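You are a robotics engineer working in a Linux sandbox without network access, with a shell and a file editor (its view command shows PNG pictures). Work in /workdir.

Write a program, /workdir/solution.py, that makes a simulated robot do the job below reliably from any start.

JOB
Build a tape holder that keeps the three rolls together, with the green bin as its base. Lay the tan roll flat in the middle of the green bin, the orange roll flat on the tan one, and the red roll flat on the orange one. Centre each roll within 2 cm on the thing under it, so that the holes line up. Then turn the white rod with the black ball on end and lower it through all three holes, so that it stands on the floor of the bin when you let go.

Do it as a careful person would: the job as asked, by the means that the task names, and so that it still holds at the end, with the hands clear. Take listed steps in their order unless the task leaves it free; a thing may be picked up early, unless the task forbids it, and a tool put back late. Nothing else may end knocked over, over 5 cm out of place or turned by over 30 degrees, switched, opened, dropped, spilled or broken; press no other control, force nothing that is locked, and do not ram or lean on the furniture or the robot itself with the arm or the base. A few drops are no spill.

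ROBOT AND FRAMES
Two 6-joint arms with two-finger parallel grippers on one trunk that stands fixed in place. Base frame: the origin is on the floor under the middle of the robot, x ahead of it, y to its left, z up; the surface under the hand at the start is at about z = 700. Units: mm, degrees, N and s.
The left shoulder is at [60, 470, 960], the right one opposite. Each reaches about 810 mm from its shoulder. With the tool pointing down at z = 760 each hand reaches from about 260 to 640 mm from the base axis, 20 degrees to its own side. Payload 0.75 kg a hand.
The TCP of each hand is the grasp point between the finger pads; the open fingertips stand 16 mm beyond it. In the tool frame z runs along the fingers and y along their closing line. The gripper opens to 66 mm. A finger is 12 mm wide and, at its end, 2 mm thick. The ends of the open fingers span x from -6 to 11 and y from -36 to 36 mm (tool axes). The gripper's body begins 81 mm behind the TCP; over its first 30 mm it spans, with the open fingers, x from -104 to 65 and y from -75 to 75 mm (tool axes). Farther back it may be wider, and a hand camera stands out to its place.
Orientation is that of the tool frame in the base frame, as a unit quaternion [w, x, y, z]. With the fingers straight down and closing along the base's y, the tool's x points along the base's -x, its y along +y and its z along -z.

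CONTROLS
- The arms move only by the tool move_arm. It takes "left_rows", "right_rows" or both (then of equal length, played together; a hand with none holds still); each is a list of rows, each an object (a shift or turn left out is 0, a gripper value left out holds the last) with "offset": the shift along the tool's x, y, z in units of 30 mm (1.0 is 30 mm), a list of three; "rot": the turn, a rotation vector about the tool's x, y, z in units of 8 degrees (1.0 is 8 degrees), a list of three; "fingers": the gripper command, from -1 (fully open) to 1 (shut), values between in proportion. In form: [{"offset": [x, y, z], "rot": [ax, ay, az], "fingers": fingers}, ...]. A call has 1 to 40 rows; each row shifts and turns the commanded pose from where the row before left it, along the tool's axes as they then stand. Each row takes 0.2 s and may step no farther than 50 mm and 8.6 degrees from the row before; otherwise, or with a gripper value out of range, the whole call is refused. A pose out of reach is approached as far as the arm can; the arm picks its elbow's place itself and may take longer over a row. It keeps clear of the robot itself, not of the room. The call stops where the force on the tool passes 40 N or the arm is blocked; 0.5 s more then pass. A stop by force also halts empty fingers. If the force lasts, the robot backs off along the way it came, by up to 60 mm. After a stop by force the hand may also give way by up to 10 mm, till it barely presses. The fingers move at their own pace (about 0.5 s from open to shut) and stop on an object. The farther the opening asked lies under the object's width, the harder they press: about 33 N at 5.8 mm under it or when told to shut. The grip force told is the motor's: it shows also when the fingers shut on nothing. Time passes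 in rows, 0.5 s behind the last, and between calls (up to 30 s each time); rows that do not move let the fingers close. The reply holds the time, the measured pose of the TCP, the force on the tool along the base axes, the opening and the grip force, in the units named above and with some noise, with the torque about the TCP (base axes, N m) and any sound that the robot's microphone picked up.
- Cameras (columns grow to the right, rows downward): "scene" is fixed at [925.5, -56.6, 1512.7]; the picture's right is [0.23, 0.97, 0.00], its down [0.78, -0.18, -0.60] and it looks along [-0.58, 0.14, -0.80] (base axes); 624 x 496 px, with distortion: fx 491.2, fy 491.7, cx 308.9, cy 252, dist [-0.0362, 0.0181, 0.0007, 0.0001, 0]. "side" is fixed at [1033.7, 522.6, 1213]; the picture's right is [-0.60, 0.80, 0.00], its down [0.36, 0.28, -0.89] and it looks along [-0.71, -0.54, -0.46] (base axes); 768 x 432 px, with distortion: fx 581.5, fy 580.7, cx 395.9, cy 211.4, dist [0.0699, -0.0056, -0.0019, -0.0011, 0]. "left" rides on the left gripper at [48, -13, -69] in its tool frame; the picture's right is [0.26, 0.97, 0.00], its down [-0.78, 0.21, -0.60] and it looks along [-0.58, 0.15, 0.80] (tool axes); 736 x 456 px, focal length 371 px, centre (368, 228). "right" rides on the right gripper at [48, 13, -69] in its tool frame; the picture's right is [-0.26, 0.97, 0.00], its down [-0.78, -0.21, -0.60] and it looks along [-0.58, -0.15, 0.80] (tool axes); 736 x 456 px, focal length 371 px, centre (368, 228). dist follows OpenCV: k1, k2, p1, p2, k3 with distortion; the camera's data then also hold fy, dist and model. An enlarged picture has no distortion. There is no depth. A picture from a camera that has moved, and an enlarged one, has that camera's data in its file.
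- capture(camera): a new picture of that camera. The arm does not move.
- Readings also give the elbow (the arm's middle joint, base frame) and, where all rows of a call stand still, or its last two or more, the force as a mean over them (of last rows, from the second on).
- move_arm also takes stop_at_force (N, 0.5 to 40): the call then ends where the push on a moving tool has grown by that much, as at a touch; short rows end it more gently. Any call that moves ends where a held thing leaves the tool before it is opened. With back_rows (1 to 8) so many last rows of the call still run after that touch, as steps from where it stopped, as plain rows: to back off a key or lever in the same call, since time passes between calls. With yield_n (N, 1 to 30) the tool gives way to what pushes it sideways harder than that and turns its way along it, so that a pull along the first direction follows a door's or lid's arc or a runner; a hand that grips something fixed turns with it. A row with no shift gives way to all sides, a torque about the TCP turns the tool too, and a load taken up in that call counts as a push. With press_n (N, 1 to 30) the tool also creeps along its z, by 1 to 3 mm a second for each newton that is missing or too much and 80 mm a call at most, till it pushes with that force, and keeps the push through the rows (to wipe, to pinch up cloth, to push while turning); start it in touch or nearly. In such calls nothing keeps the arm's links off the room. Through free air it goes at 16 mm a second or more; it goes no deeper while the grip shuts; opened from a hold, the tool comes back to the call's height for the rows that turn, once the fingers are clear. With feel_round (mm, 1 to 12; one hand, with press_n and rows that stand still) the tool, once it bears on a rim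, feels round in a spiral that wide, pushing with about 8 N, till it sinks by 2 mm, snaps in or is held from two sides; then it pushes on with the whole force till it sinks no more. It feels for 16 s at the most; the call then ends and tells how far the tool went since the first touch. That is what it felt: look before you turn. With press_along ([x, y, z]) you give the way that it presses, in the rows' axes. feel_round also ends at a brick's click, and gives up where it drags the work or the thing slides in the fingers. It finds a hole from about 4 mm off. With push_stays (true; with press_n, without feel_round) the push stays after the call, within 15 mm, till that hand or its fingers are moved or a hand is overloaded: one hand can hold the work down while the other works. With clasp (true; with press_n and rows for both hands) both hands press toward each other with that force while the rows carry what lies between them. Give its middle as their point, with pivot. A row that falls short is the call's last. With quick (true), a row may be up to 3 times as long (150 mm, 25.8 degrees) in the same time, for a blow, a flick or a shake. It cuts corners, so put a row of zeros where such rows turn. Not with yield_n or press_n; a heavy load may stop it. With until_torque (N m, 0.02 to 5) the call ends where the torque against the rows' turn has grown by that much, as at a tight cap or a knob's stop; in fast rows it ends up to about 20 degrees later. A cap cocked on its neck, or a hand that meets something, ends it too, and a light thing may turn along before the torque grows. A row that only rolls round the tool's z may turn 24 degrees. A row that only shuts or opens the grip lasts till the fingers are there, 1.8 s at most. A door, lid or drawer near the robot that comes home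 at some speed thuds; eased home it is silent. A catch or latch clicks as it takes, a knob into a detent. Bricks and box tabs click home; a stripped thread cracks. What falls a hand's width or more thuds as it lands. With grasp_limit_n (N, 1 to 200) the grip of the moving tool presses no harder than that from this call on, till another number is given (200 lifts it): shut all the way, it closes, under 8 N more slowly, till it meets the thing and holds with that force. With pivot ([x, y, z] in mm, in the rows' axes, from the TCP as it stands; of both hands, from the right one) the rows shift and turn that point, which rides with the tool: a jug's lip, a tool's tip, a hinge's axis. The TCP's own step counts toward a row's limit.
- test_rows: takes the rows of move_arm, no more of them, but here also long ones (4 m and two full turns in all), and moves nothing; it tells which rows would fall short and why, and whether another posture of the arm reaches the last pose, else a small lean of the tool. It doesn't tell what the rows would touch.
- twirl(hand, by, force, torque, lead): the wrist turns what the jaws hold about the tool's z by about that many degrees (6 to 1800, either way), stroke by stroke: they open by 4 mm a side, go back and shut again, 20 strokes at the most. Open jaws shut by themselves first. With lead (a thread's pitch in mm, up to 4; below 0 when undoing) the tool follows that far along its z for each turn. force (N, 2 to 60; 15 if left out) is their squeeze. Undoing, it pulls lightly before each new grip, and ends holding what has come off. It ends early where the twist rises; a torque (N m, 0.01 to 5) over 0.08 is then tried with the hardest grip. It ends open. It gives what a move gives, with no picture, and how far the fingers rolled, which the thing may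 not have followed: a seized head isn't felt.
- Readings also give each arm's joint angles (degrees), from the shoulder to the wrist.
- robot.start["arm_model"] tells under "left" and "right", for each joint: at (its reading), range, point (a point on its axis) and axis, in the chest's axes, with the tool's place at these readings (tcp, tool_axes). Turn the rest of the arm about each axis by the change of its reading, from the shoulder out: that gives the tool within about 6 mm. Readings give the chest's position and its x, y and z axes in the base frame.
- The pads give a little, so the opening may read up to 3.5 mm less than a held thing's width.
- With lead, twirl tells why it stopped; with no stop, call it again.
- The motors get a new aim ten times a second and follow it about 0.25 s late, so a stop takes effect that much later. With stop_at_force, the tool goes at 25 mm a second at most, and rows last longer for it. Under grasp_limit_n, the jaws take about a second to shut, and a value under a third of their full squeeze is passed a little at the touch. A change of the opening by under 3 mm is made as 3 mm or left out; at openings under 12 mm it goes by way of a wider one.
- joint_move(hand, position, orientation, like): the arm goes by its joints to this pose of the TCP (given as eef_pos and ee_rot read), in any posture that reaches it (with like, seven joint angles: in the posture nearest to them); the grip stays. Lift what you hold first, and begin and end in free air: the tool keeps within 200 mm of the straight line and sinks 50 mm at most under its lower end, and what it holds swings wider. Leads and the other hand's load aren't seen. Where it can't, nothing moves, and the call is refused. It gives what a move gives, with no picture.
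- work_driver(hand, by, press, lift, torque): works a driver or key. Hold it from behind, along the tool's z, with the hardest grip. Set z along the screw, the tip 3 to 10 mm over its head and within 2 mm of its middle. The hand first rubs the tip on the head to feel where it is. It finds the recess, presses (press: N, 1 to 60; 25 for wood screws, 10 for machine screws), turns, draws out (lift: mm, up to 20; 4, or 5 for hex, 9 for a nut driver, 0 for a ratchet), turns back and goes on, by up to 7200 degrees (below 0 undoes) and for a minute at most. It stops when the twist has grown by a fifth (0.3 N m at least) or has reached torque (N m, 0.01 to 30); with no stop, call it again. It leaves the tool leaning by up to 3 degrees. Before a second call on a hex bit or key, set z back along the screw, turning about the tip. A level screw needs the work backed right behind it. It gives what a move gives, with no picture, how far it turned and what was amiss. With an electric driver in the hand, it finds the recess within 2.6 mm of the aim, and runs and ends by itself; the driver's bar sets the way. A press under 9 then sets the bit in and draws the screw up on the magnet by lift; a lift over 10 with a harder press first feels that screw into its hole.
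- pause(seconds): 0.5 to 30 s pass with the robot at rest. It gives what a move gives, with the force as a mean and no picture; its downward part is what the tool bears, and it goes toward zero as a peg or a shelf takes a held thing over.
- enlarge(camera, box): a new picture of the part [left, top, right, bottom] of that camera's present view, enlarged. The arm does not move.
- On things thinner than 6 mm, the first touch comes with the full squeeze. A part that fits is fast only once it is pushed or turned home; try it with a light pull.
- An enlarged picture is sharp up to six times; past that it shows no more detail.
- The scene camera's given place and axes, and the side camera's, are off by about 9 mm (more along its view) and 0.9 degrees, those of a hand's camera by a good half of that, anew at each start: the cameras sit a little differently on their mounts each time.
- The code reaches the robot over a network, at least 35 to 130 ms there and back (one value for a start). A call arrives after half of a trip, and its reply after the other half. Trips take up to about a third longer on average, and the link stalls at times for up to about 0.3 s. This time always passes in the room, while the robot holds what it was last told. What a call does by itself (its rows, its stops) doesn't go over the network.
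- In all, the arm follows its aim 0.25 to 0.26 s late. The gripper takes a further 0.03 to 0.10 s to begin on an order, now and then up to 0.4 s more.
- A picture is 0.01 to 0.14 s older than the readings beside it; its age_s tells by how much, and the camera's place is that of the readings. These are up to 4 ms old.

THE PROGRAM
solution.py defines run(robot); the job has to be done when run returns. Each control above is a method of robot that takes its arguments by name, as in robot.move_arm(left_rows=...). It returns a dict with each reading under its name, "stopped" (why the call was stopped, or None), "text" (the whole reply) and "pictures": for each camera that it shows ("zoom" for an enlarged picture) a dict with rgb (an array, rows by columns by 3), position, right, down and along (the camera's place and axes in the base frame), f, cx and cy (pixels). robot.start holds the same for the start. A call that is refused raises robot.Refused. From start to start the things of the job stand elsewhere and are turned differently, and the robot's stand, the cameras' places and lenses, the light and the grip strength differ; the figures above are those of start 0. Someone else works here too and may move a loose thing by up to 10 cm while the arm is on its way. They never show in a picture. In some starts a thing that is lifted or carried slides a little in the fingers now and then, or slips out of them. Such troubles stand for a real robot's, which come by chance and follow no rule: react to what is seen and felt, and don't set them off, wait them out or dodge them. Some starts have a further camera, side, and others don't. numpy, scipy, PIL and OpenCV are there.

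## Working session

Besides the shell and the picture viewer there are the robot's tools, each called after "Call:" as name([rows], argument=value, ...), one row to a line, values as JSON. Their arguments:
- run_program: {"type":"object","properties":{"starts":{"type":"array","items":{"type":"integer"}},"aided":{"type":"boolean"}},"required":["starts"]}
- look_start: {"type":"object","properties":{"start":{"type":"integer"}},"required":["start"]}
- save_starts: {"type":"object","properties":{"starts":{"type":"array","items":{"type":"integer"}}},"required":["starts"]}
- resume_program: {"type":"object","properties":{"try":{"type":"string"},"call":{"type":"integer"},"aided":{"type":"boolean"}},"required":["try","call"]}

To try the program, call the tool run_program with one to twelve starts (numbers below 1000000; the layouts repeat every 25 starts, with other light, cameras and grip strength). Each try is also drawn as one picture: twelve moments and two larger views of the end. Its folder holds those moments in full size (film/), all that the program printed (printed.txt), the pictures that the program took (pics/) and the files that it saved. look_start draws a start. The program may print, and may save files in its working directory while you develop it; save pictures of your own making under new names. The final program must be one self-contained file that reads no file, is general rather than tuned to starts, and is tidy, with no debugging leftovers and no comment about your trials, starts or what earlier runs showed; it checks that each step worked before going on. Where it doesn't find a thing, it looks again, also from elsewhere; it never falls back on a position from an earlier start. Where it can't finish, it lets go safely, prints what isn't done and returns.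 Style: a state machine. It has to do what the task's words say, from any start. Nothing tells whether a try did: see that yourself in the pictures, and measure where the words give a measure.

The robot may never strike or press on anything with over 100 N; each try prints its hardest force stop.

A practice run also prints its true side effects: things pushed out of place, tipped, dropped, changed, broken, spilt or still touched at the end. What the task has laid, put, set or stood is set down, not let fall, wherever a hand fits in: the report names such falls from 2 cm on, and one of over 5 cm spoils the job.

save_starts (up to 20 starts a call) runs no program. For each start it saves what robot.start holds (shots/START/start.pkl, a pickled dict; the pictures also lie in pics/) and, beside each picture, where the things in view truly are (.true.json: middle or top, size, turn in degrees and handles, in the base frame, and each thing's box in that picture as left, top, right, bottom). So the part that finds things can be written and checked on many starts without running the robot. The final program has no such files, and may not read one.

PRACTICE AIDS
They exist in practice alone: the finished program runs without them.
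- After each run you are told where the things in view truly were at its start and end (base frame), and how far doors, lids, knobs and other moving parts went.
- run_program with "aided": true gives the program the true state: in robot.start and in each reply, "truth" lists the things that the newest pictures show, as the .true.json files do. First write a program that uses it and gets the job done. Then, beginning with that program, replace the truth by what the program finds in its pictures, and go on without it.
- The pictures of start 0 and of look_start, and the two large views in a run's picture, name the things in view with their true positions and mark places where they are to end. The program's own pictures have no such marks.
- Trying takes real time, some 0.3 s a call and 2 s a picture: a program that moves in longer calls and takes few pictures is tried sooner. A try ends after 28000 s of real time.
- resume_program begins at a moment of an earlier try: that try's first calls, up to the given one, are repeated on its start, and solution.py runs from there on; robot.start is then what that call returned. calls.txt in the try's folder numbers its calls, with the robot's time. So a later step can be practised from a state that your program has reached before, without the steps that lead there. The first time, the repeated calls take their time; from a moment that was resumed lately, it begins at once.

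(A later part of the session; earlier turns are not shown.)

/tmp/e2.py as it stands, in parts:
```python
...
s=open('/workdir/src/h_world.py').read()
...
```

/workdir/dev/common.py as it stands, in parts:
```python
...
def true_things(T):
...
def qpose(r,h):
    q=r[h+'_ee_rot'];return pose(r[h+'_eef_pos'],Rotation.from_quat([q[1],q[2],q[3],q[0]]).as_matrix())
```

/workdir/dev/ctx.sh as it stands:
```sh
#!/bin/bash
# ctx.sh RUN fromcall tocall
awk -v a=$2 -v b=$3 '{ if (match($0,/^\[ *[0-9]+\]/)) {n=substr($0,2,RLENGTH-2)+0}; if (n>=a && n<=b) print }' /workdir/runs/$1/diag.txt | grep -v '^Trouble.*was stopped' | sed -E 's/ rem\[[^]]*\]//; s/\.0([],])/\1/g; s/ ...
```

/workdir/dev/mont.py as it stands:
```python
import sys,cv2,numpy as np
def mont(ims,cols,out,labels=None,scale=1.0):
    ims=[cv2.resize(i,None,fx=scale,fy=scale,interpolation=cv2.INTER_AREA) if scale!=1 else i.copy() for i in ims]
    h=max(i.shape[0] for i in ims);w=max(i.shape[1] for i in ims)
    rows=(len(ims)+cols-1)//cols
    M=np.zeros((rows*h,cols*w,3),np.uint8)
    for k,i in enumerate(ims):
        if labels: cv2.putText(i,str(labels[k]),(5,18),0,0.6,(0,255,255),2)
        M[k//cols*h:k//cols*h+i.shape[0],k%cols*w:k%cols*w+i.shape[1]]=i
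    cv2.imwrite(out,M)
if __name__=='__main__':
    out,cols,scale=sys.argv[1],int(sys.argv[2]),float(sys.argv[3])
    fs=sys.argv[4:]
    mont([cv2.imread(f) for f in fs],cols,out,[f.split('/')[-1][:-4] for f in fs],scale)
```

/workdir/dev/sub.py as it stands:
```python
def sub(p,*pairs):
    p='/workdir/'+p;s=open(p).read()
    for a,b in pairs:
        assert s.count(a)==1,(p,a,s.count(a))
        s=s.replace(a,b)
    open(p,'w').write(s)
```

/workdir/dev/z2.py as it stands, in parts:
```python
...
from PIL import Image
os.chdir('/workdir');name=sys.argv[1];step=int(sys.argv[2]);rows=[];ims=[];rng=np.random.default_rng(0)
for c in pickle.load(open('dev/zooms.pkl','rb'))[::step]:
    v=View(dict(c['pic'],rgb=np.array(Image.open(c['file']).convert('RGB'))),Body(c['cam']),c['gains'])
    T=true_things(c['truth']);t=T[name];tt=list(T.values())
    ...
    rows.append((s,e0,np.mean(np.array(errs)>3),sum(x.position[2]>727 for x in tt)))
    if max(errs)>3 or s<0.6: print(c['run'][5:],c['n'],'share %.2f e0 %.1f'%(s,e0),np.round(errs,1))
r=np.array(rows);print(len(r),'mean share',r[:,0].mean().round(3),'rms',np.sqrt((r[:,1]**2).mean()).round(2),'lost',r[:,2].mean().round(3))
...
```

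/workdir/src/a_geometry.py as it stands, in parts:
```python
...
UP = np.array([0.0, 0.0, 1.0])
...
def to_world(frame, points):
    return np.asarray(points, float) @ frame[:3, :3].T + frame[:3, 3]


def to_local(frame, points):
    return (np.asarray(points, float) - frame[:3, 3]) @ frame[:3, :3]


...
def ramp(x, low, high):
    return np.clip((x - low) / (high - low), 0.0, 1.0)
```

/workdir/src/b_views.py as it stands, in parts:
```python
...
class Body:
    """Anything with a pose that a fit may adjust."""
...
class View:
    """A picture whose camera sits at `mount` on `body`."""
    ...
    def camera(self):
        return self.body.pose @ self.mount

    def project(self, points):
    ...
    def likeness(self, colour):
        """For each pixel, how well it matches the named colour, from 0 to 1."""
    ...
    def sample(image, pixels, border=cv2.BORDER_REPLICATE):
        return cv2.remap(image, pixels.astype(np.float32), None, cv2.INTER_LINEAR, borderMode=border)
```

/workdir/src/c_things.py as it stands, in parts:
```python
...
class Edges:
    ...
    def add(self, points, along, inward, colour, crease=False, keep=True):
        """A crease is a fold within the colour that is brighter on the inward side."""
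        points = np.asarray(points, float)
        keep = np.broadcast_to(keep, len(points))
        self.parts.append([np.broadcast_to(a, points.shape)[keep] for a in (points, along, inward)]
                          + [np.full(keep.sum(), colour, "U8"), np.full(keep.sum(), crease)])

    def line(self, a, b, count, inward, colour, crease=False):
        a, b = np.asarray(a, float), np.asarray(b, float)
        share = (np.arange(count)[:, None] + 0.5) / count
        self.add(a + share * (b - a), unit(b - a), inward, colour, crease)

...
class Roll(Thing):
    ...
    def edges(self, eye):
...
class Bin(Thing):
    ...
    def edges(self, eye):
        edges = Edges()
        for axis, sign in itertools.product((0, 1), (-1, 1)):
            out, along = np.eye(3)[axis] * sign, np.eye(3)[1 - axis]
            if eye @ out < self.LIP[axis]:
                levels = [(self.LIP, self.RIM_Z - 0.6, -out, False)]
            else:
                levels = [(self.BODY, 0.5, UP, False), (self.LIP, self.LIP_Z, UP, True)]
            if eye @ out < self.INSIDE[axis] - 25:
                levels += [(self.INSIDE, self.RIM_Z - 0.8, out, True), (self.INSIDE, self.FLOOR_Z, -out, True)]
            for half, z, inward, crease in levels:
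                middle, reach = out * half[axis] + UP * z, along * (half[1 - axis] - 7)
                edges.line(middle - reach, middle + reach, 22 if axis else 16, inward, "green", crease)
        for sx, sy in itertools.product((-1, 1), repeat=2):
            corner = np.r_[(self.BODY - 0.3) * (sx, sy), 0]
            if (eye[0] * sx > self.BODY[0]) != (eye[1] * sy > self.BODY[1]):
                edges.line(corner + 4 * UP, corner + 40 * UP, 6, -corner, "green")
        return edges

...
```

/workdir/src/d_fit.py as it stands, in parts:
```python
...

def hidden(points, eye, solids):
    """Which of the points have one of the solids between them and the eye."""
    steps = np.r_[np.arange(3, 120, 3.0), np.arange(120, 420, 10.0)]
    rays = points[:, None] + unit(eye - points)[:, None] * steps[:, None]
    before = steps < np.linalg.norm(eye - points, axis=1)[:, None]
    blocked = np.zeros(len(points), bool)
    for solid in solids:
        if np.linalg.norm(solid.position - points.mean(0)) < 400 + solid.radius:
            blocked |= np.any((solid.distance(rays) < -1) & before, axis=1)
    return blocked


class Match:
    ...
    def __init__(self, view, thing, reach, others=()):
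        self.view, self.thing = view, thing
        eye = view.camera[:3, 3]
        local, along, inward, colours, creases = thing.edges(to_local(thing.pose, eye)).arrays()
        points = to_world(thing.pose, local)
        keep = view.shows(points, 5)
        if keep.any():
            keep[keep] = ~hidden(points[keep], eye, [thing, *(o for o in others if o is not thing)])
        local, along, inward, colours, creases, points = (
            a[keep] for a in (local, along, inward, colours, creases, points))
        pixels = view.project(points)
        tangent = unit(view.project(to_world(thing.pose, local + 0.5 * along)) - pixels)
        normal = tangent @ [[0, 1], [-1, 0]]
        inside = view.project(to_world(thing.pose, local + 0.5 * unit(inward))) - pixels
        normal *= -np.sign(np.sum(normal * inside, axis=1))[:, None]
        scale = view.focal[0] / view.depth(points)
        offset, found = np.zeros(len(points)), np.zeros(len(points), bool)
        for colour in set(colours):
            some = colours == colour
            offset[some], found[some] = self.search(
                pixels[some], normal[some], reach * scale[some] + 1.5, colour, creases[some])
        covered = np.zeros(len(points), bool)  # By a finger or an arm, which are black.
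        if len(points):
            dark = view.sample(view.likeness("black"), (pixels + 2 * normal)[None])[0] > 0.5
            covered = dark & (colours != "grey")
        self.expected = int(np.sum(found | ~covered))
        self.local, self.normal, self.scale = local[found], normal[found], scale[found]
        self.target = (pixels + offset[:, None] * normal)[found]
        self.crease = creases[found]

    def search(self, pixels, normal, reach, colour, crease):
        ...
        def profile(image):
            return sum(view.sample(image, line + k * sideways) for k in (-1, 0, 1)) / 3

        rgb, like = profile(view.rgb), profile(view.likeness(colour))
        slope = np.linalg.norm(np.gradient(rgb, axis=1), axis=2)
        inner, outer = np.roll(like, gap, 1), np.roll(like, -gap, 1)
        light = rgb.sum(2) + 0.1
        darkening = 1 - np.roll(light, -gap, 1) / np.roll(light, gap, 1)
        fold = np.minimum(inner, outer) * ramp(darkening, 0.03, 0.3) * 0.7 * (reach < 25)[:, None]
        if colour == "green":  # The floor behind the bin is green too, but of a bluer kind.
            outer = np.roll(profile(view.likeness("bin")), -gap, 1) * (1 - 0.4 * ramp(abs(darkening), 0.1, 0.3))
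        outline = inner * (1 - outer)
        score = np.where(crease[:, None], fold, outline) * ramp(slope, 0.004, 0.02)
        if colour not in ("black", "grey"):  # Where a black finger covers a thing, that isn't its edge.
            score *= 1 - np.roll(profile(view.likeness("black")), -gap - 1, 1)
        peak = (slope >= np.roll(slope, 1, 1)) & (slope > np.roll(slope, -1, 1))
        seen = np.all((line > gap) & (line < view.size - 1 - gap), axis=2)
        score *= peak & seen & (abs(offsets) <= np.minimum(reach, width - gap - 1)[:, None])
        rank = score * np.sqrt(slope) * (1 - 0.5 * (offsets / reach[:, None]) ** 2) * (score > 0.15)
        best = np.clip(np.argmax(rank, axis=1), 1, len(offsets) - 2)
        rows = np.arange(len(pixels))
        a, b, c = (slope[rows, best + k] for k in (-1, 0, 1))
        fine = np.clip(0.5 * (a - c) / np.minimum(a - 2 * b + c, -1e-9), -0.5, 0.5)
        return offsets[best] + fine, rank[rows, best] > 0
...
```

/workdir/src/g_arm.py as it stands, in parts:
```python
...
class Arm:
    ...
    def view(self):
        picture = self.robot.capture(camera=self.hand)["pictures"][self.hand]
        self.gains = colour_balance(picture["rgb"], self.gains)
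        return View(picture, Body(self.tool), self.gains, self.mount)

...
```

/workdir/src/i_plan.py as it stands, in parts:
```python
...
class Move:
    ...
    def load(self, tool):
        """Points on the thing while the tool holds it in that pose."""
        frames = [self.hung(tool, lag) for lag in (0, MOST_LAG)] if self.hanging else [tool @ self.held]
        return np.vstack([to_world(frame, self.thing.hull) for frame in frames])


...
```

View /tmp/m.png

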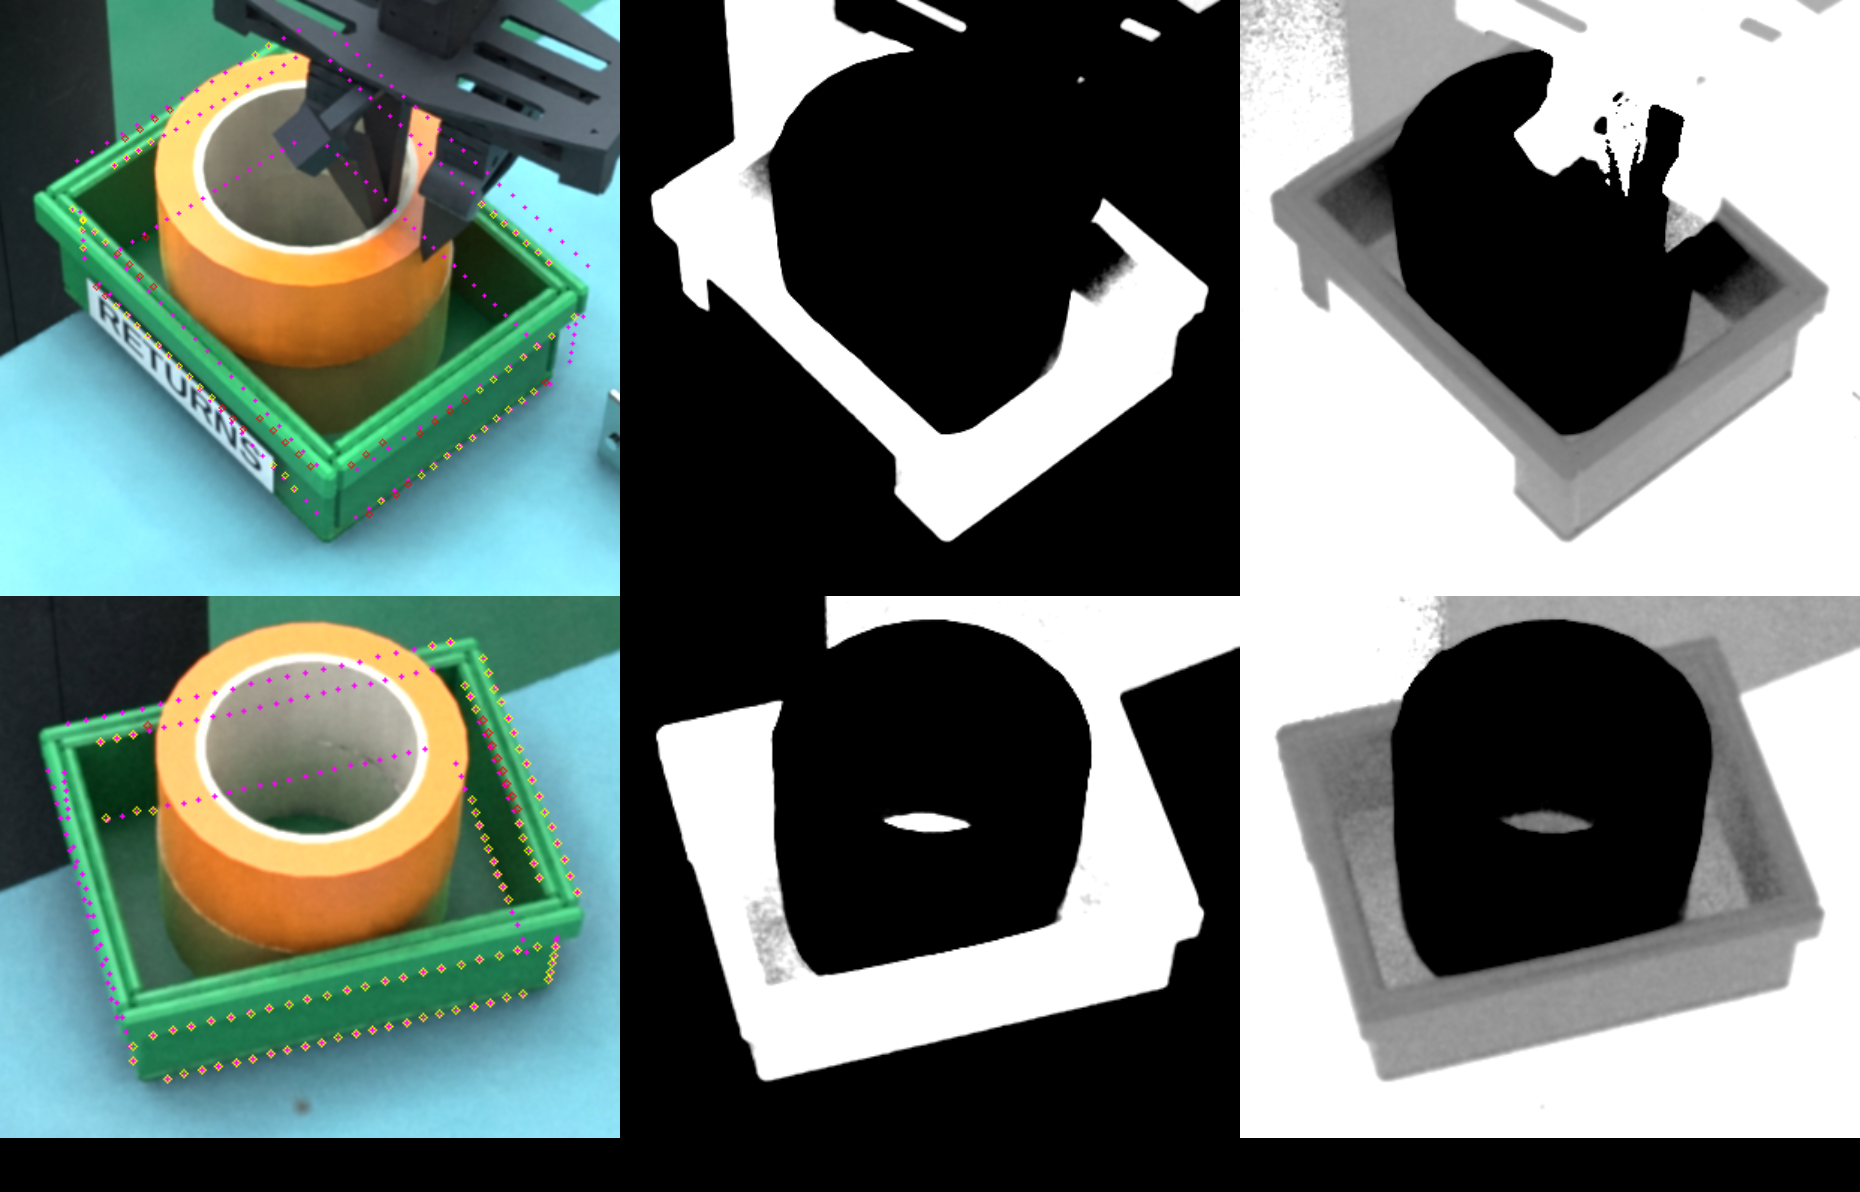

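```bash
cd /workdir/dev; sed -i "s/^    v=View(dict(c\['pic'\]/    if 'start22' in c['run']: continue\n&/" z2.py; sed -i 's/^    if max(errs)>3 or s<0.6: print/    if os.environ.get("V") and (max(errs)>3 or s<0.6): print/' z2.py; python3 z2.py bin 3
python3 - <<'EOF'
from sub import sub
import os;os.chdir('/workdir')
sub('src/c_things.py',
('''                levels = [(self.LIP, self.RIM_Z - 0.6, -out, False)]
            else:
                levels = [(self.BODY, 0.5, UP, False), (self.LIP, self.LIP_Z, UP, True)]
            if eye @ out < self.INSIDE[axis] - 25:
                levels += [(self.INSIDE, self.RIM_Z - 0.8, out, True), (self.INSIDE, self.FLOOR_Z, -out, True)]
            for half, z, inward, crease in levels:
                middle, reach = out * half[axis] + UP * z, along * (half[1 - axis] - 7)
                edges.line(middle - reach, middle + reach, 22 if axis else 16, inward, "green", crease)
''','''                levels = [(self.LIP, self.RIM_Z - 0.6, -out, "bin", False)]
            else:
                levels = [(self.BODY, 0.5, UP, "green", False), (self.LIP, self.LIP_Z, UP, "green", True)]
            if eye @ out < self.INSIDE[axis] - 25:
                levels += [(self.INSIDE, self.RIM_Z - 0.8, out, "green", True),
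                           (self.INSIDE, self.FLOOR_Z, -out, "green", True)]
            for half, z, *look in levels:
                middle, reach = out * half[axis] + UP * z, along * (half[1 - axis] - 7)
                edges.line(middle - reach, middle + reach, 22 if axis else 16, *look)
'''))
sub('src/d_fit.py',
('''        if colour == "green":  # The floor behind the bin is green too, but of a bluer kind.
            outer = np.roll(profile(view.likeness("bin")), -gap, 1) * (1 - 0.4 * ramp(abs(darkening), 0.1, 0.3))
''','''        if colour == "bin":  # The floor behind the rim is green too, and not always of a bluer kind.
            inner = np.roll(profile(view.likeness("green")), gap, 1)
            outer *= 1 - 0.4 * ramp(abs(darkening), 0.1, 0.3)
'''))
EOF
python3 z2.py bin 3
python3 - <<'EOF'
from sub import sub
import os;os.chdir('/workdir')
sub('src/d_fit.py',
('''        if colour not in ("black", "grey"):  # Where a black finger covers a thing, that isn't its edge.
            score *= 1 - np.roll(profile(view.likeness("black")), -gap - 1, 1)
''','''        for cover in COVERS.get(colour, ()):
            score *= 1 - np.roll(profile(view.likeness(cover)), -gap - 1, 1)
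'''),
('''        offset, found = np.zeros(len(points)), np.zeros(len(points), bool)
''','''        offset, (found, covered) = np.zeros(len(points)), np.zeros((2, len(points)), bool)
'''),
('''                pixels[some], normal[some], reach * scale[some] + 1.5, colour, creases[some])
        covered = np.zeros(len(points), bool)  # By a finger or an arm, which are black.
        if len(points):
            dark = view.sample(view.likeness("black"), (pixels + 2 * normal)[None])[0] > 0.5
            covered = dark & (colours != "grey")
''','''                pixels[some], normal[some], reach * scale[some] + 1.5, colour, creases[some])
            for cover in COVERS.get(colour, ()):
                covered[some] |= view.sample(view.likeness(cover), (pixels + 2 * normal)[None, some])[0] > 0.5
'''),
('''def hidden(points''','''# Where an arm, which is black, or the bin's white label covers a thing, that isn't the thing's edge.
COVERS = {"warm": ["black"], "white": ["black"], "bin": ["black"], "green": ["black", "white"]}


def hidden(points'''))
EOF
python3 z2.py bin 3
```

```text
82 mean share 0.754 rms 0.52 lost 0.195
82 mean share 0.753 rms 0.51 lost 0.149
82 mean share 0.753 rms 0.51 lost 0.149
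```

```bash
cd /workdir/dev; cat > z4.py <<'EOF'
from common import *
from PIL import Image
os.chdir('/workdir');seen=set()
for c in pickle.load(open('dev/zooms.pkl','rb')):
    if c['run'] in seen: continue
    seen.add(c['run'])
    v=View(dict(c['pic'],rgb=np.array(Image.open(c['file']).convert('RGB'))),Body(c['cam']),c['gains'])
    T=true_things(c['truth']);t=T['bin'];hsv=cv2.cvtColor(v.rgb,cv2.COLOR_RGB2HSV)
    eye=to_local(t.pose,v.camera[:3,3]);s=np.sign(eye[1])
    def q(pts):
        h=View.sample(hsv,v.project(to_world(t.pose,pts))[None])[0];h=h[np.argsort(h[:,2])][len(h)//2:];return np.median(h,0).round(2)
    xs=np.linspace(-40,40,30)
    print(c['run'][5:],'wall',q([(x,s*59.7,20) for x in xs]),'low wall',q([(x,s*59.7,3) for x in xs]),'table',q([(x,s*63,0) for x in xs]))
EOF
python3 z4.py; V=1 python3 z2.py bin 3
```

```text
019_start19 wall [201.38   0.13   0.58] low wall [194.85   0.14   0.68] table [192.69   0.44   0.43]
019_start22 wall [183.06   0.09   0.8 ] low wall [144.54   0.51   0.34] table [188.25   0.39   0.37]
019_start26 wall [152.34   0.7    0.31] low wall [150.13   0.68   0.24] table [190.1    0.43   0.32]
019_start3 wall [150.7    0.68   0.38] low wall [148.55   0.68   0.29] table [187.53   0.43   0.35]
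019_start35 wall [177.51   0.29   0.32] low wall [199.35   0.23   0.42] table [191.43   0.44   0.25]
019_start4 wall [150.43   0.63   0.49] low wall [158.86   0.58   0.37] table [191.73   0.44   0.36]
020_start0 wall [144.     0.69   0.49] low wall [144.31   0.66   0.51] table [145.78   0.56   0.62]
020_start11 wall [156.36   0.63   0.25] low wall [152.23   0.6    0.21] table [190.9    0.43   0.26]
020_start12 wall [153.51   0.69   0.29] low wall [153.22   0.66   0.25] table [191.49   0.44   0.31]
020_start13 wall [151.49   0.74   0.35] low wall [149.72   0.72   0.3 ] table [190.05   0.44   0.39]
020_start2 wall [151.34   0.73   0.36] low wall [152.92   0.64   0.31] table [192.22   0.44   0.36]
020_start5 wall [187.34   0.07   0.6 ] low wall [150.19   0.7    0.18] table [191.9    0.45   0.28]
020_start6 wall [150.19   0.75   0.41] low wall [150.59   0.71   0.33] table [190.44   0.45   0.41]
020_start7 wall [150.68   0.74   0.3 ] low wall [149.1    0.68   0.25] table [188.61   0.42   0.3 ]
020_start8 wall [151.26   0.72   0.37] low wall [151.82   0.71   0.31] table [190.8    0.46   0.37]
020_start9 wall [192.93   0.2    0.65] low wall [153.05   0.69   0.2 ] table [189.27   0.43   0.31]
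019_start19 4 share 0.77 e0 0.3 [0.3 4.9 0.3 0.3]
019_start19 39 share 0.67 e0 0.3 [5.  7.1 0.3 0.1]
019_start19 49 share 0.70 e0 0.1 [7.6 7.6 0.1 0.1]
019_start19 93 share 0.54 e0 0.1 [5.3 7.8 3.9 3.9]
019_start19 101 share 0.56 e0 0.2 [2.9 3.  2.9 2.9]
019_start19 120 share 0.57 e0 0.2 [5.3 6.8 2.9 3.8]
019_start19 127 share 0.56 e0 0.2 [5.4 7.1 3.7 2.9]
019_start19 136 share 0.55 e0 0.1 [2.6 5.3 2.6 2.7]
019_start19 158 share 0.58 e0 0.2 [5.4 3.8 2.9 2.9]
019_start19 190 share 0.59 e0 0.1 [5.3 5.3 3.7 2.8]
019_start19 231 share 0.57 e0 0.2 [3.4 5.4 3.8 3.7]
019_start35 4 share 0.80 e0 0.0 [0.  5.5 0.  0. ]
019_start35 48 share 0.73 e0 0.7 [0.7 5.6 0.7 0.7]
019_start35 69 share 0.60 e0 0.5 [6.  6.  6.  4.7]
019_start35 78 share 0.58 e0 0.6 [3.2 5.3 2.7 2.7]
019_start35 97 share 0.59 e0 0.6 [3.5 5.2 3.9 3.4]
019_start35 103 share 0.58 e0 0.5 [3.6 7.9 6.2 3.5]
019_start35 112 share 0.58 e0 0.6 [2.9 3.1 2.8 2.8]
019_start35 145 share 0.58 e0 0.6 [2.8 2.8 2.8 2.9]
019_start35 151 share 0.63 e0 0.6 [4.  5.2 2.5 2.6]
019_start4 40 share 0.75 e0 0.4 [0.4 7.6 0.4 0.4]
020_start0 168 share 0.79 e0 0.6 [0.6 6.5 0.6 0.6]
020_start2 162 share 0.71 e0 0.5 [7.5 0.5 0.5 0.5]
020_start6 101 share 0.65 e0 0.9 [1.4 0.7 6.9 7. ]
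82 mean share 0.753 rms 0.51 lost 0.149
```

```bash
cd /workdir/dev; python3 - <<'EOF'
from sub import sub
import os;os.chdir('/workdir')
sub('src/d_fit.py',
('''        for cover in COVERS.get(colour, ()):
            score *= 1 - np.roll(profile(view.likeness(cover)), -gap - 1, 1)
''','''        if colour != "grey":  # Where a black finger covers a thing, that isn't its edge.
            score *= 1 - np.roll(profile(view.likeness("black")), -gap - 1, 1)
'''),
('''        offset, (found, covered) = np.zeros(len(points)), np.zeros((2, len(points)), bool)
''','''        offset, found = np.zeros(len(points)), np.zeros(len(points), bool)
'''),
('''            for cover in COVERS.get(colour, ()):
                covered[some] |= view.sample(view.likeness(cover), (pixels + 2 * normal)[None, some])[0] > 0.5
''','''        covered = np.zeros(len(points), bool)  # By a finger or an arm, which are black.
        if len(points):
            dark = view.sample(view.likeness("black"), (pixels + 2 * normal)[None])[0] > 0.5
            covered = dark & (colours != "grey")
'''),
('''# Where an arm, which is black, or the bin's white label covers a thing, that isn't the thing's edge.
COVERS = {"warm": ["black"], "white": ["black"], "bin": ["black"], "green": ["black", "white"]}


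''',''),
('''if colour != "grey":  # Where a black''','''if colour not in ("black", "grey"):  # Where a black'''),
('''        score = np.where(crease[:, None], fold, outline)''','''        if colour == "green":
            fold = np.maximum(fold, outline)
        score = np.where(crease[:, None], fold, outline)'''))
EOF
V=1 python3 z2.py bin 3
python3 - <<'EOF'
from sub import sub
import os;os.chdir('/workdir')
sub('src/d_fit.py',('(reach < 25)[:, None]','(reach < 16)[:, None]'))
EOF
V=1 python3 z2.py bin 3
```

```text
019_start19 39 share 0.68 e0 0.3 [5.  2.7 0.3 0.3]
019_start19 93 share 0.62 e0 0.1 [0.1 7.4 0.1 0.1]
019_start19 127 share 0.68 e0 0.1 [0.1 3.1 0.1 0.1]
019_start19 136 share 0.59 e0 0.1 [0.1 0.2 0.1 2.4]
020_start0 168 share 0.86 e0 0.6 [0.6 6.5 0.6 0.6]
020_start6 101 share 0.84 e0 1.0 [1.  1.  5.2 1. ]
82 mean share 0.829 rms 0.53 lost 0.015
019_start19 136 share 0.59 e0 0.1 [0.1 0.1 0.2 2.4]
82 mean share 0.829 rms 0.53 lost 0.0
```

```bash
cd /workdir/dev; (V=1 python3 z2.py bin 1 | tail -12) & (for t in red orange rod; do V=1 python3 z2.py $t 2 | tail -8; done) ; wait
```

```text
019_start19 50 share 0.38 e0 0.2 [0.2 0.2 0.2 0.2]
97 mean share 0.859 rms 0.42 lost 0.0
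020_start5 167 share 0.43 e0 0.4 [12.9  6.8  0.5  0.6]
020_start6 101 share 0.38 e0 0.4 [4.  3.6 3.6 4.2]
020_start7 114 share 0.34 e0 1.8 [11.9 11.5  1.3 11.9]
020_start8 116 share 0.35 e0 0.4 [3.1 0.4 2.8 3.2]
020_start8 123 share 0.29 e0 1.9 [2.  2.1 2.1 4.6]
020_start9 226 share 0.30 e0 3.5 [ 3.1  3.3  3.4 19.5]
020_start9 239 share 0.28 e0 1.5 [14.   0.7 12.8 13.7]
131 mean share 0.72 rms 1.1 lost 0.13
019_start19 99 share 0.59 e0 0.1 [0.1 0.1 2.4 0.1]
019_start19 136 share 0.59 e0 0.1 [0.2 0.1 2.4 0. ]
246 mean share 0.845 rms 0.56 lost 0.0
019_start19 209 share 0.50 e0 0.5 [0.5 0.4 0.5 0.5]
019_start35 143 share 0.38 e0 1.6 [3.6 3.1 3.3 3. ]
020_start0 8 share 0.51 e0 0.2 [1.7 1.6 0.9 0.2]
11 mean share 0.698 rms 0.61 lost 0.068
```

```bash
cd /workdir; dev/ctx.sh 020_start12 150 330; ls runs/020_start12/film | head -20
```

```text
[156] align ->LOWER w36.0 tool[378.7 -49 1058.4] true[376 -48 970] tilt90 est-true[0.4 1 2.5] tilt89.7 inbin[2.1 4 240] ph14.0 hang40 ball[-4.5 1.9 1.7]
[162] lower ->TROUBLE w24.6 tool[382.5 -38 866.5] true[375 -38 854] tilt89 est-true[6.4 5.5 -73.3] tilt87.9 inbin[-7.9 3.1 124] ph-6.0 hang40 ball[-4.5 1.9 1.8]
Trouble in LOWER: the rod isn't seen in the fingers
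[163] recover ->UPEND w24.6 tool[382.8 -37.4 866.4] true[375 -38 854] tilt89 est-true[6.4 5.5 -73.3] tilt87.9 hang40 ball[-4.5 1.9 1.8]
[166] upend ->TROUBLE w24.6 tool[405.5 209.4 930.5] true[386 202 915] tilt57 est-true[23.1 -5.5 -69.5] tilt79.0 at[435 -121 -2 50] hang41 ball[-4.5 1.9 1.8]
Trouble in UPEND: the rod isn't seen in the fingers
[167] recover ->UPEND w24.0 tool[405.7 209.9 930.3] true[386 202 915] tilt57 est-true[23.1 -5.5 -69.5] tilt79.0 hang41 ball[-4.5 1.9 1.8]
[170] upend ->TROUBLE w24.6 tool[410.7 206.4 925.9] true[391 199 911] tilt57 est-true[24.7 -5.2 -70.2] tilt79.0 at[441 -119 1 53] hang44 ball[-4.5 1.9 1.8]
Trouble in UPEND: the rod isn't seen in the fingers
[172] recover ->TROUBLE w24.0 tool[410.9 206.1 925.3] true[391 199 910] tilt57 est-true[25 -6.2 -69.7] tilt78.5 hang44 ball[-4.5 1.9 1.8]
Trouble in RECOVER: the rod isn't seen in the fingers
[174] recover ->TROUBLE w24.0 tool[410.6 206.4 924.4] true[391 199 910] tilt57 est-true[24.6 -5.8 -70.7] tilt78.7 hang44 ball[-4.5 1.9 1.8]
Trouble in RECOVER: the rod isn't seen in the fingers
[176] recover ->TROUBLE w24.0 tool[410.6 206.4 924.2] true[391 199 909] tilt57 est-true[24.7 -5.6 -69.9] tilt78.7 hang44 ball[-4.5 1.9 1.8]
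Trouble in RECOVER: the rod isn't seen in the fingers
[176] recover ->SINK w24.0 tool[410.6 206.4 924.2] true[391 199 909] tilt57 est-true[24.7 -5.6 -69.9] tilt78.7 hang44 ball[-4.5 1.9 1.8]
[177] sink ->WITHDRAW w24.0 tool[411.1 206.3 887.6] true[390 200 874] tilt57 est-true[25.7 -6.6 -34.9] tilt78.7
[179] withdraw->SURVEY w52.0 tool[417.5 246.7 919.2] true[368 156 750] tilt48 est-true[47.7 37.4 89.1] tilt78.7
[190] survey ->PLAN gauge[4.3 8.6] tan[6.5 19.1 0.3] orange[5.1 7.8 10.7] red[-0.1 -1.6 0] rod[-20.6 -0.2 -29] holder 2
[190] plan ->APPROACH orange roll left spot [460 120] pick[552 -148 3 18]
[195] approach->GRASP w30.0 tool[331.2 7.2 839.2] off[0.7 -1.3 0 -0.8 0.7 -1.1] true[372 -22 778] tilt28 est-true[5.2 6.3 9.8] tilt30.7
 probe w17.8 phase17.6
[200] grasp ->LIFT w17.8 tool[329.9 -4.4 795.7] true[370 -20 778] tilt27 est-true[4.9 5.5 9.7] tilt30.8 phase17.6
[202] lift ->CARRY w16.8 tool[329.5 18.1 832.2] true[368 -6 796] tilt22 est-true[4.6 23.5 27] tilt25.4 held[-3.5 -42.6 10.6] ax[-5.7 2.6 -57]
[210] carry ->ALIGN w16.6 tool[428.3 140.6 817.4] true[461 115 797] tilt2 est-true[-87.8 -114.8 9] tilt25.4 at[498 -103 -1 -5] held[-3.5 -42.6 10.6] ax[-5.7 2.6 -57]
[215] align ->TROUBLE w16.6 tool[425.2 148 764.4] true[459 126 747] tilt2 est-true[0.4 1.1 2.2] tilt1.2 inbin[-132.4 112.7 17] ph-10.0 held[-2.7 -42.1 9.8] ax[-5.2 2.6 -57]
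Trouble in ALIGN: what is under the orange roll isn't seen where it was
[217] recover ->CARRY w16.6 tool[425.1 148.2 763.7] true[458 126 746] tilt2 est-true[5.8 5.2 5.2] tilt0.2 held[-3.5 -42.6 10.6] ax[-5.4 2.8 -57]
[222] carry ->ALIGN w16.6 tool[438 163.8 831.1] true[456 125 813] tilt1 est-true[7.5 5.8 -61.8] tilt0.2 at[489 -70 -3 -6] held[-3.5 -42.6 10.6] ax[-5.4 2.8 -57]
[227] align ->TROUBLE w16.6 tool[440 163.5 768.6] true[463 128 754] tilt1 est-true[-0.4 0.5 0.6] tilt0.6 inbin[-133.7 117 24] ph-3.0 held[-3.3 -42.5 10.3] ax[-5.5 2.8 -57]
Trouble in ALIGN: what is under the orange roll isn't seen where it was
[229] recover ->CARRY w16.6 tool[439.7 164.1 767.9] true[463 128 753] tilt1 est-true[1.8 2.1 2.5] tilt0.2 held[-3.5 -42.6 10.5] ax[-5.4 3 -57]
[235] carry ->ALIGN w16.6 tool[438.3 162.5 832.1] true[463 127 817] tilt1 est-true[1.6 2.6 -61.5] tilt0.2 at[491 -70 -3 -5] held[-3.5 -42.6 10.5] ax[-5.4 3 -57]
[240] align ->TROUBLE w16.6 tool[439.5 165.6 766.9] true[463 131 754] tilt0 est-true[-0.1 0.6 0.4] tilt0.3 inbin[-136.7 117.5 24] ph-2.0 held[-3.5 -42.6 10.5] ax[-5.4 2.9 -57]
Trouble in ALIGN: what is under the orange roll isn't seen where it was
[242] recover ->SET_ASIDE w16.6 tool[439.5 165.9 766.4] true[463 132 754] tilt0 est-true[1.3 -0.3 0] tilt0.1 held[-3.6 -42.6 10.5] ax[-5.4 3 -57]
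[242] set_aside->CARRY w16.6 tool[439.5 165.9 766.4] true[463 132 754] tilt0 est-true[1.3 -0.3 0] tilt0.1 held[-3.6 -42.6 10.5] ax[-5.4 3 -57]
[245] carry ->ALIGN w16.6 tool[462 162.2 802.6] true[487 128 789] tilt0 est-true[-22.8 3.4 -35] tilt0.1 at[509 -69 -3 -5] held[-3.6 -42.6 10.5] ax[-5.4 3 -57]
[250] align ->LOWER w16.6 tool[462.8 165.5 768.4] true[488 131 755] tilt1 est-true[-0.3 0.5 0.7] tilt0.7 inbin[-132.3 142.1 25] ph-2.0 held[-3.6 -42.6 10.5] ax[-5.3 3 -57]
[256] lower ->RELEASE w16.6 tool[465.5 163.1 737.8] true[491 129 725] tilt0 est-true[-0.3 0.1 0.7] tilt0.4 inbin[-129.8 144.7 -5] ph-1.0 held[-3.6 -42.6 10.5] ax[-5.3 3 -57]
[260] release ->SURVEY w34.8 tool[461.5 157.2 792.6] true[490 129 725] tilt0 est-true[0.6 0.2 -0] tilt0.0 inbin[-130 143.8 -5] ph-1.0
[265] survey ->PLAN gauge[3.7 9.3] tan[-0.7 0.3 0.3] orange[-0.2 -0.6 0] red[-0.7 -1.1 0] rod[-16.9 -11.5 -29] holder 1
[265] plan ->APPROACH tan roll right pick[556 52 0 -0]
[273] approach->GRASP w29.6 tool[372.8 0.5 781] off[2.3 -1.6 3.7 -6.2 -3.2 -2.4] true[375 -45 730] tilt0 est-true[-0.3 0.7 0.3] tilt0.0
 probe w17.4 phase-7.5
 probe w18.6 phase-14.4
 probe w15.6 phase0.7
[283] grasp ->LIFT w15.6 tool[364.2 -2.7 739.5] true[374 -43 730] tilt0 est-true[0.3 -4.6 0.3] tilt0.0 phase0.7
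[285] lift ->CARRY w15.6 tool[364.3 -3.9 766.8] true[374 -44 758] tilt0 est-true[-0.5 -3.4 0.1] tilt0.2 held[2.5 -44.4 8.8] ax[-0 -0.1 -57.3]
[289] carry ->ALIGN w15.6 tool[352 14.1 834.7] true[371 -25 829] tilt8 est-true[2.8 -19.8 -70.9] tilt0.2 at[555 31 3 -7] held[2.5 -44.4 8.8] ax[-0 -0.1 -57.3]
[294] align ->LOWER w15.6 tool[350.9 15.1 813.1] true[370 -25 806] tilt8 est-true[-0 -0.4 -0.1] tilt8.2 inbin[-2 0.3 76] ph-1.0 held[2.8 -44.4 8.5] ax[-0.4 0.1 -57.3]
[300] lower ->RELEASE w15.6 tool[350.4 13.9 745.1] true[368 -26 730] tilt0 est-true[0.6 -0.8 0.7] tilt0.2 inbin[-2.1 -0.7 0] ph0.0 held[2.6 -44.4 14.5] ax[-0.5 -0.4 -57.3]
[304] release ->SURVEY w26.8 tool[349.6 14.3 800.3] true[368 -25 730] tilt0 est-true[0.1 -0.4 0.3] tilt0.0 inbin[-2 0.3 0] ph0.0
[310] survey ->PLAN gauge[3.7 8.8] tan[-0.3 -0.7 0.3] orange[-0.2 -1 0] red[-0.6 -1.2 0] rod[-21.3 0.2 -29] holder 2
[310] plan ->APPROACH orange roll left pick[515 130 0 0]
[318] approach->GRASP w43.6 tool[476 170.4 779.6] off[-0.5 1.4 -3.6 0.2 4.8 1.6] true[490 129 725] tilt0 est-true[-0.6 -1.3 0] tilt0.0
 probe w16.0 phase-2.1
[321] grasp ->LIFT w16.0 tool[476.3 168.8 733.9] true[485 125 726] tilt1 est-true[4.4 2.7 -1] tilt0.0 phase-2.1
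[323] lift ->CARRY w16.0 tool[473.4 172.5 764.8] true[484 129 726] tilt0 est-true[-1.3 -1.3 1.1] tilt0.1 held[-1.9 45.9 37.4] ax[-0 -0.5 -57.3]
[327] carry ->ALIGN w15.6 tool[371.1 20.2 866.7] true[374 -24 820] tilt9 est-true[109.4 151.8 -92.9] tilt0.1 at[552 132 3 7] held[-1.9 45.9 37.4] ax[-0 -0.5 -57.3]
[329] align ->LOWER w15.6 tool[377.1 18.5 865.8] true[374 -24 820] tilt9 est-true[0.1 -0.3 0.7] tilt9.2 inbin[-2 6.4 90] ph0.0 held[-2.1 44.8 43.2] ax[-0.5 2.2 -57.3]
00_0s.png
01_56s.png
02_101s.png
03_181s.png
04_268s.png
05_379s.png
06_425s.png
07_504s.png
08_545s.png
09_597s.png
10_620s.png
11_648s.png
```

```bash
cd /workdir/dev; cat > f2.py <<'EOF'
from replay import *
d='/workdir/runs/'+sys.argv[1];L=pickle.load(open(d+'/log.pkl','rb'))
for n in range(int(sys.argv[2]),int(sys.argv[3])+1):
    name,kw,r=L[n]
    if name=='move_arm':
        h='left' if 'left_rows' in kw else 'right';T={t['name']:t for t in r.get('truth') or []}
        print(n,h,len(kw[h+'_rows']),'pos',r[h+'_eef_pos'],'F',r[h+'_force'],'w',r[h+'_width'],r['stopped'] and r['stopped'][:50],T.get('downrod',{}).get('centre'),T.get('downrod',{}).get('tilt'))
EOF
python3 f2.py 020_start12 140 166; python3 f2.py 020_start11 150 168; python3 f2.py 020_start2 190 208;python3 f2.py 020_start5 190 208; python3 f2.py 020_start0 150 208 | tail -9
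```

```text
140 left 40 pos [487.9, 221.4, 909.1] F [-17.9, 5.3, -2.4] w 37.2 None [476.0, 202.0, 833.0] 105
141 left 27 pos [547.1, 238.5, 911.4] F [18.6, -3.2, -6.1] w 36.4 None [557.0, 217.0, 833.0] 103
143 left 4 pos [547.8, 238.7, 912.6] F [1.7, -1.3, 2.5] w 36.2 None [559.0, 215.0, 836.0] 105
145 left 1 pos [546.9, 238.6, 911.3] F [-2.6, -0.6, 2.0] w 36.0 None [558.0, 215.0, 835.0] 105
146 left 21 pos [390.6, -56.0, 1060.3] F [-17.0, 20.7, -10.6] w 36.0 None [400.0, -45.0, 977.0] 87
151 left 7 pos [372.2, -49.4, 1050.6] F [18.4, -21.0, 3.7] w 36.0 None [372.0, -44.0, 967.0] 92
154 left 5 pos [372.8, -55.5, 1053.2] F [-11.5, 14.4, -6.4] w 36.0 None [376.0, -48.0, 970.0] 90
157 left 11 pos [370.0, -51.1, 996.9] F [11.8, -12.5, 2.0] w 36.0 None [373.0, -42.0, 914.0] 89
160 left 21 pos [371.6, -63.6, 931.8] F [3.0, -8.7, 28.9] w 36.0 None [372.0, -50.0, 853.0] 84
161 left 4 pos [377.0, -36.8, 859.7] F [0.3, -2.8, 16.4] w 24.6 None [375.0, -38.0, 854.0] 89
163 left 1 pos [377.2, -36.3, 859.7] F [-5.4, 3.2, 16.5] w 24.6 None [375.0, -38.0, 854.0] 89
164 left 1 pos [376.2, -35.0, 854.2] F [5.9, -7.0, 14.1] w 25.6 None [375.0, -35.0, 854.0] 90
165 left 39 pos [388.7, 210.8, 915.0] F [5.8, -1.9, 0.7] w 24.6 None [386.0, 202.0, 915.0] 57
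150 left 18 pos [342.3, 55.8, 1061.3] F [-8.1, 12.8, -6.9] w 37.2 None [352.0, 61.0, 977.0] 89
157 left 6 pos [329.3, 69.3, 1044.8] F [11.7, -16.7, 4.6] w 37.2 None [332.0, 75.0, 961.0] 91
160 left 10 pos [329.3, 73.6, 993.5] F [0.5, -0.3, 5.1] w 37.2 None [333.0, 78.0, 910.0] 92
163 left 21 pos [333.2, 55.8, 932.9] F [2.8, -6.6, 37.2] w 36.8 None [337.0, 70.0, 852.0] 86
164 left 4 pos [324.8, 86.1, 858.1] F [2.9, -4.1, -1.8] w 0.0 stopped in row 4 (left hand): the held thing left  [348.0, 51.0, 842.0] 80
165 left 1 pos [324.9, 85.9, 858.2] F [4.9, -6.8, -1.7] w 0.0 None [348.0, 51.0, 842.0] 80
166 left 1 pos [325.3, 84.6, 860.7] F [0.5, -1.1, -2.3] w 49.6 None [324.0, 53.0, 841.0] 71
167 left 7 pos [328.3, 92.5, 915.5] F [-0.9, -2.1, -9.9] w 52.0 None [323.0, 54.0, 841.0] 71
168 left 24 pos [307.7, 448.4, 973.0] F [12.8, -1.6, 1.4] w 66.0 None [323.0, 54.0, 841.0] 71
190 left 1 pos [453.1, 174.3, 931.0] F [0.5, 0.1, 2.4] w 37.4 None [452.0, 151.0, 848.0] 104
191 left 18 pos [369.9, -24.3, 1073.5] F [-18.5, 18.2, -11.8] w 37.4 None [374.0, -30.0, 987.0] 90
197 left 5 pos [362.9, -24.3, 1061.8] F [16.4, -15.7, 4.7] w 37.4 None [361.0, -28.0, 974.0] 90
200 left 11 pos [363.7, -25.1, 1000.7] F [2.2, -2.5, 5.0] w 37.4 None [359.0, -28.0, 913.0] 90
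203 left 20 pos [368.0, -27.0, 893.7] F [3.3, -2.4, 4.4] w 37.4 None [363.0, -28.0, 806.0] 90
206 left 1 pos [367.8, -27.2, 892.4] F [4.7, -3.4, 3.8] w 55.4 None [362.0, -27.0, 806.0] 90
207 left 7 pos [379.6, 2.9, 934.8] F [15.6, -15.2, -3.2] w 55.4 None [361.0, -27.0, 806.0] 90
190 left 17 pos [520.5, 297.0, 917.6] F [17.8, -3.9, -4.7] w 38.4 None [537.0, 283.0, 841.0] 106
192 left 1 pos [520.5, 297.3, 917.6] F [13.3, -2.3, -5.3] w 37.8 None [537.0, 284.0, 841.0] 106
193 left 17 pos [476.4, 81.6, 1062.2] F [-24.0, 18.7, -15.5] w 37.8 None [470.0, 85.0, 982.0] 89
197 left 4 pos [476.4, 77.6, 1052.1] F [26.1, -20.6, 9.0] w 37.8 None [476.0, 82.0, 972.0] 90
200 left 10 pos [477.1, 78.8, 1001.7] F [21.7, -18.3, 3.6] w 37.8 None [477.0, 83.0, 921.0] 90
203 left 21 pos [475.0, 78.8, 886.9] F [4.5, -2.4, 4.8] w 37.8 None [476.0, 82.0, 806.0] 91
206 left 1 pos [475.1, 78.7, 886.6] F [1.3, -1.2, 0.0] w 55.8 None [477.0, 81.0, 806.0] 90
207 left 7 pos [470.8, 99.2, 938.0] F [16.2, -12.8, -1.6] w 55.8 None [476.0, 81.0, 806.0] 90
191 left 1 pos [522.1, 218.7, 722.2] F [-9.2, 5.9, 5.2] w 39.2 None [574.0, 274.0, 721.0] 0
192 left 19 pos [520.3, 218.6, 913.5] F [-0.1, 0.7, -10.2] w 40.5 None [518.0, 212.0, 826.0] 94
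193 left 1 pos [520.4, 218.4, 914.2] F [1.1, 0.1, -9.8] w 40.5 None [518.0, 212.0, 826.0] 94
194 left 40 pos [420.3, 277.0, 928.1] F [14.2, -5.3, -2.8] w 40.2 None [425.0, 257.0, 841.0] 102
195 left 5 pos [409.5, 285.3, 929.4] F [13.6, -1.2, -3.2] w 40.0 None [416.0, 266.0, 843.0] 102
197 left 1 pos [409.3, 284.9, 929.6] F [9.4, -4.0, -4.6] w 39.4 None [416.0, 265.0, 843.0] 102
198 left 18 pos [429.3, 75.9, 1073.4] F [-17.7, 15.4, -13.0] w 39.4 None [429.0, 71.0, 984.0] 89
204 left 13 pos [429.9, 77.4, 1009.0] F [16.7, -14.2, 4.2] w 39.4 None [429.0, 73.0, 919.0] 89
207 left 21 pos [432.4, 77.2, 893.7] F [4.2, -3.2, 8.0] w 38.3 None [432.0, 74.0, 806.0] 90
```

```bash
cd /workdir/dev; cat > f3.py <<'EOF'
from replay import *
import re
for d in sorted(glob.glob('/workdir/runs/01[69]_*')+glob.glob('/workdir/runs/020_*')):
    L=pickle.load(open(d+'/log.pkl','rb'));prev=0;out=[];thing=''
    for line in open(d+'/diag.txt'):
        m=re.match(r'\[ *(\d+)\] (\w+)',line)
        if not m: continue
        n=int(m[1])
        if m[2]=='plan' and 'APPROACH' in line: thing=line.split('APPROACH')[1].split()[0][:3]
        if m[2]=='lower':
            for k in range(prev+1,n):
                if L[k][0]=='move_arm' and L[k+1][0]=='move_arm':
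                    h='left' if 'left_rows' in L[k][1] else 'right';r=L[k+1][1][h+'_rows']
                    R=qpose(L[k][2],h)[:3,:3];s=R@np.sum([x.get('offset',[0,0,0]) for x in r],0)*30
                    out.append(f"{thing} {-s[2]:.0f}/F{L[k][2][h+'_force'][2]:.0f}")
        prev=n
    print(d.split('/')[-1],', '.join(out))
EOF
python3 f3.py
```

```text
016_start15 ora 8/F2, rod 3/F5
016_start16 rod 8/F6, rod 3/F8
016_start17 rod 5/F6
016_start18 ora 3/F1, rod 0/F13
016_start19 tan 15/F15, tan 19/F13, tan 16/F12, tan 13/F12, tan 14/F11, tan 25/F21, tan 9/F21, rod 8/F7
016_start20 tan 3/F4, red -6/F3
016_start21 rod -6/F5
016_start22 tan 3/F3, rod -1/F5, rod 3/F8, rod 5/F5
016_start23 rod 4/F6
016_start24 rod -7/F6, rod 5/F9
019_start19 tan -0/F6, red -1/F3, rod 5/F10, rod 6/F9
019_start22 rod 7/F7, rod 0/F8
019_start26 ora 3/F-5, red -20/F6, rod 5/F10
019_start3 tan 4/F5, rod 4/F10
019_start35 rod 5/F8
019_start4 red 3/F4, rod 4/F6
020_start0 ora 6/F1, ora 3/F4
020_start11 rod 50/F37
020_start12 ora 3/F3, ora 7/F8, rod 52/F29
020_start13 ora 3/F2, red 5/F5, rod 3/F8
020_start2 ora 2/F4, red 5/F5, red 2/F4
020_start5 ora 3/F1, red 2/F4
020_start6 red 1/F3, rod 3/F7
020_start7 rod 3/F3
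020_start8 tan 4/F4, ora 8/F0, rod 3/F5, rod -6/F7
020_start9 rod 5/F12
```

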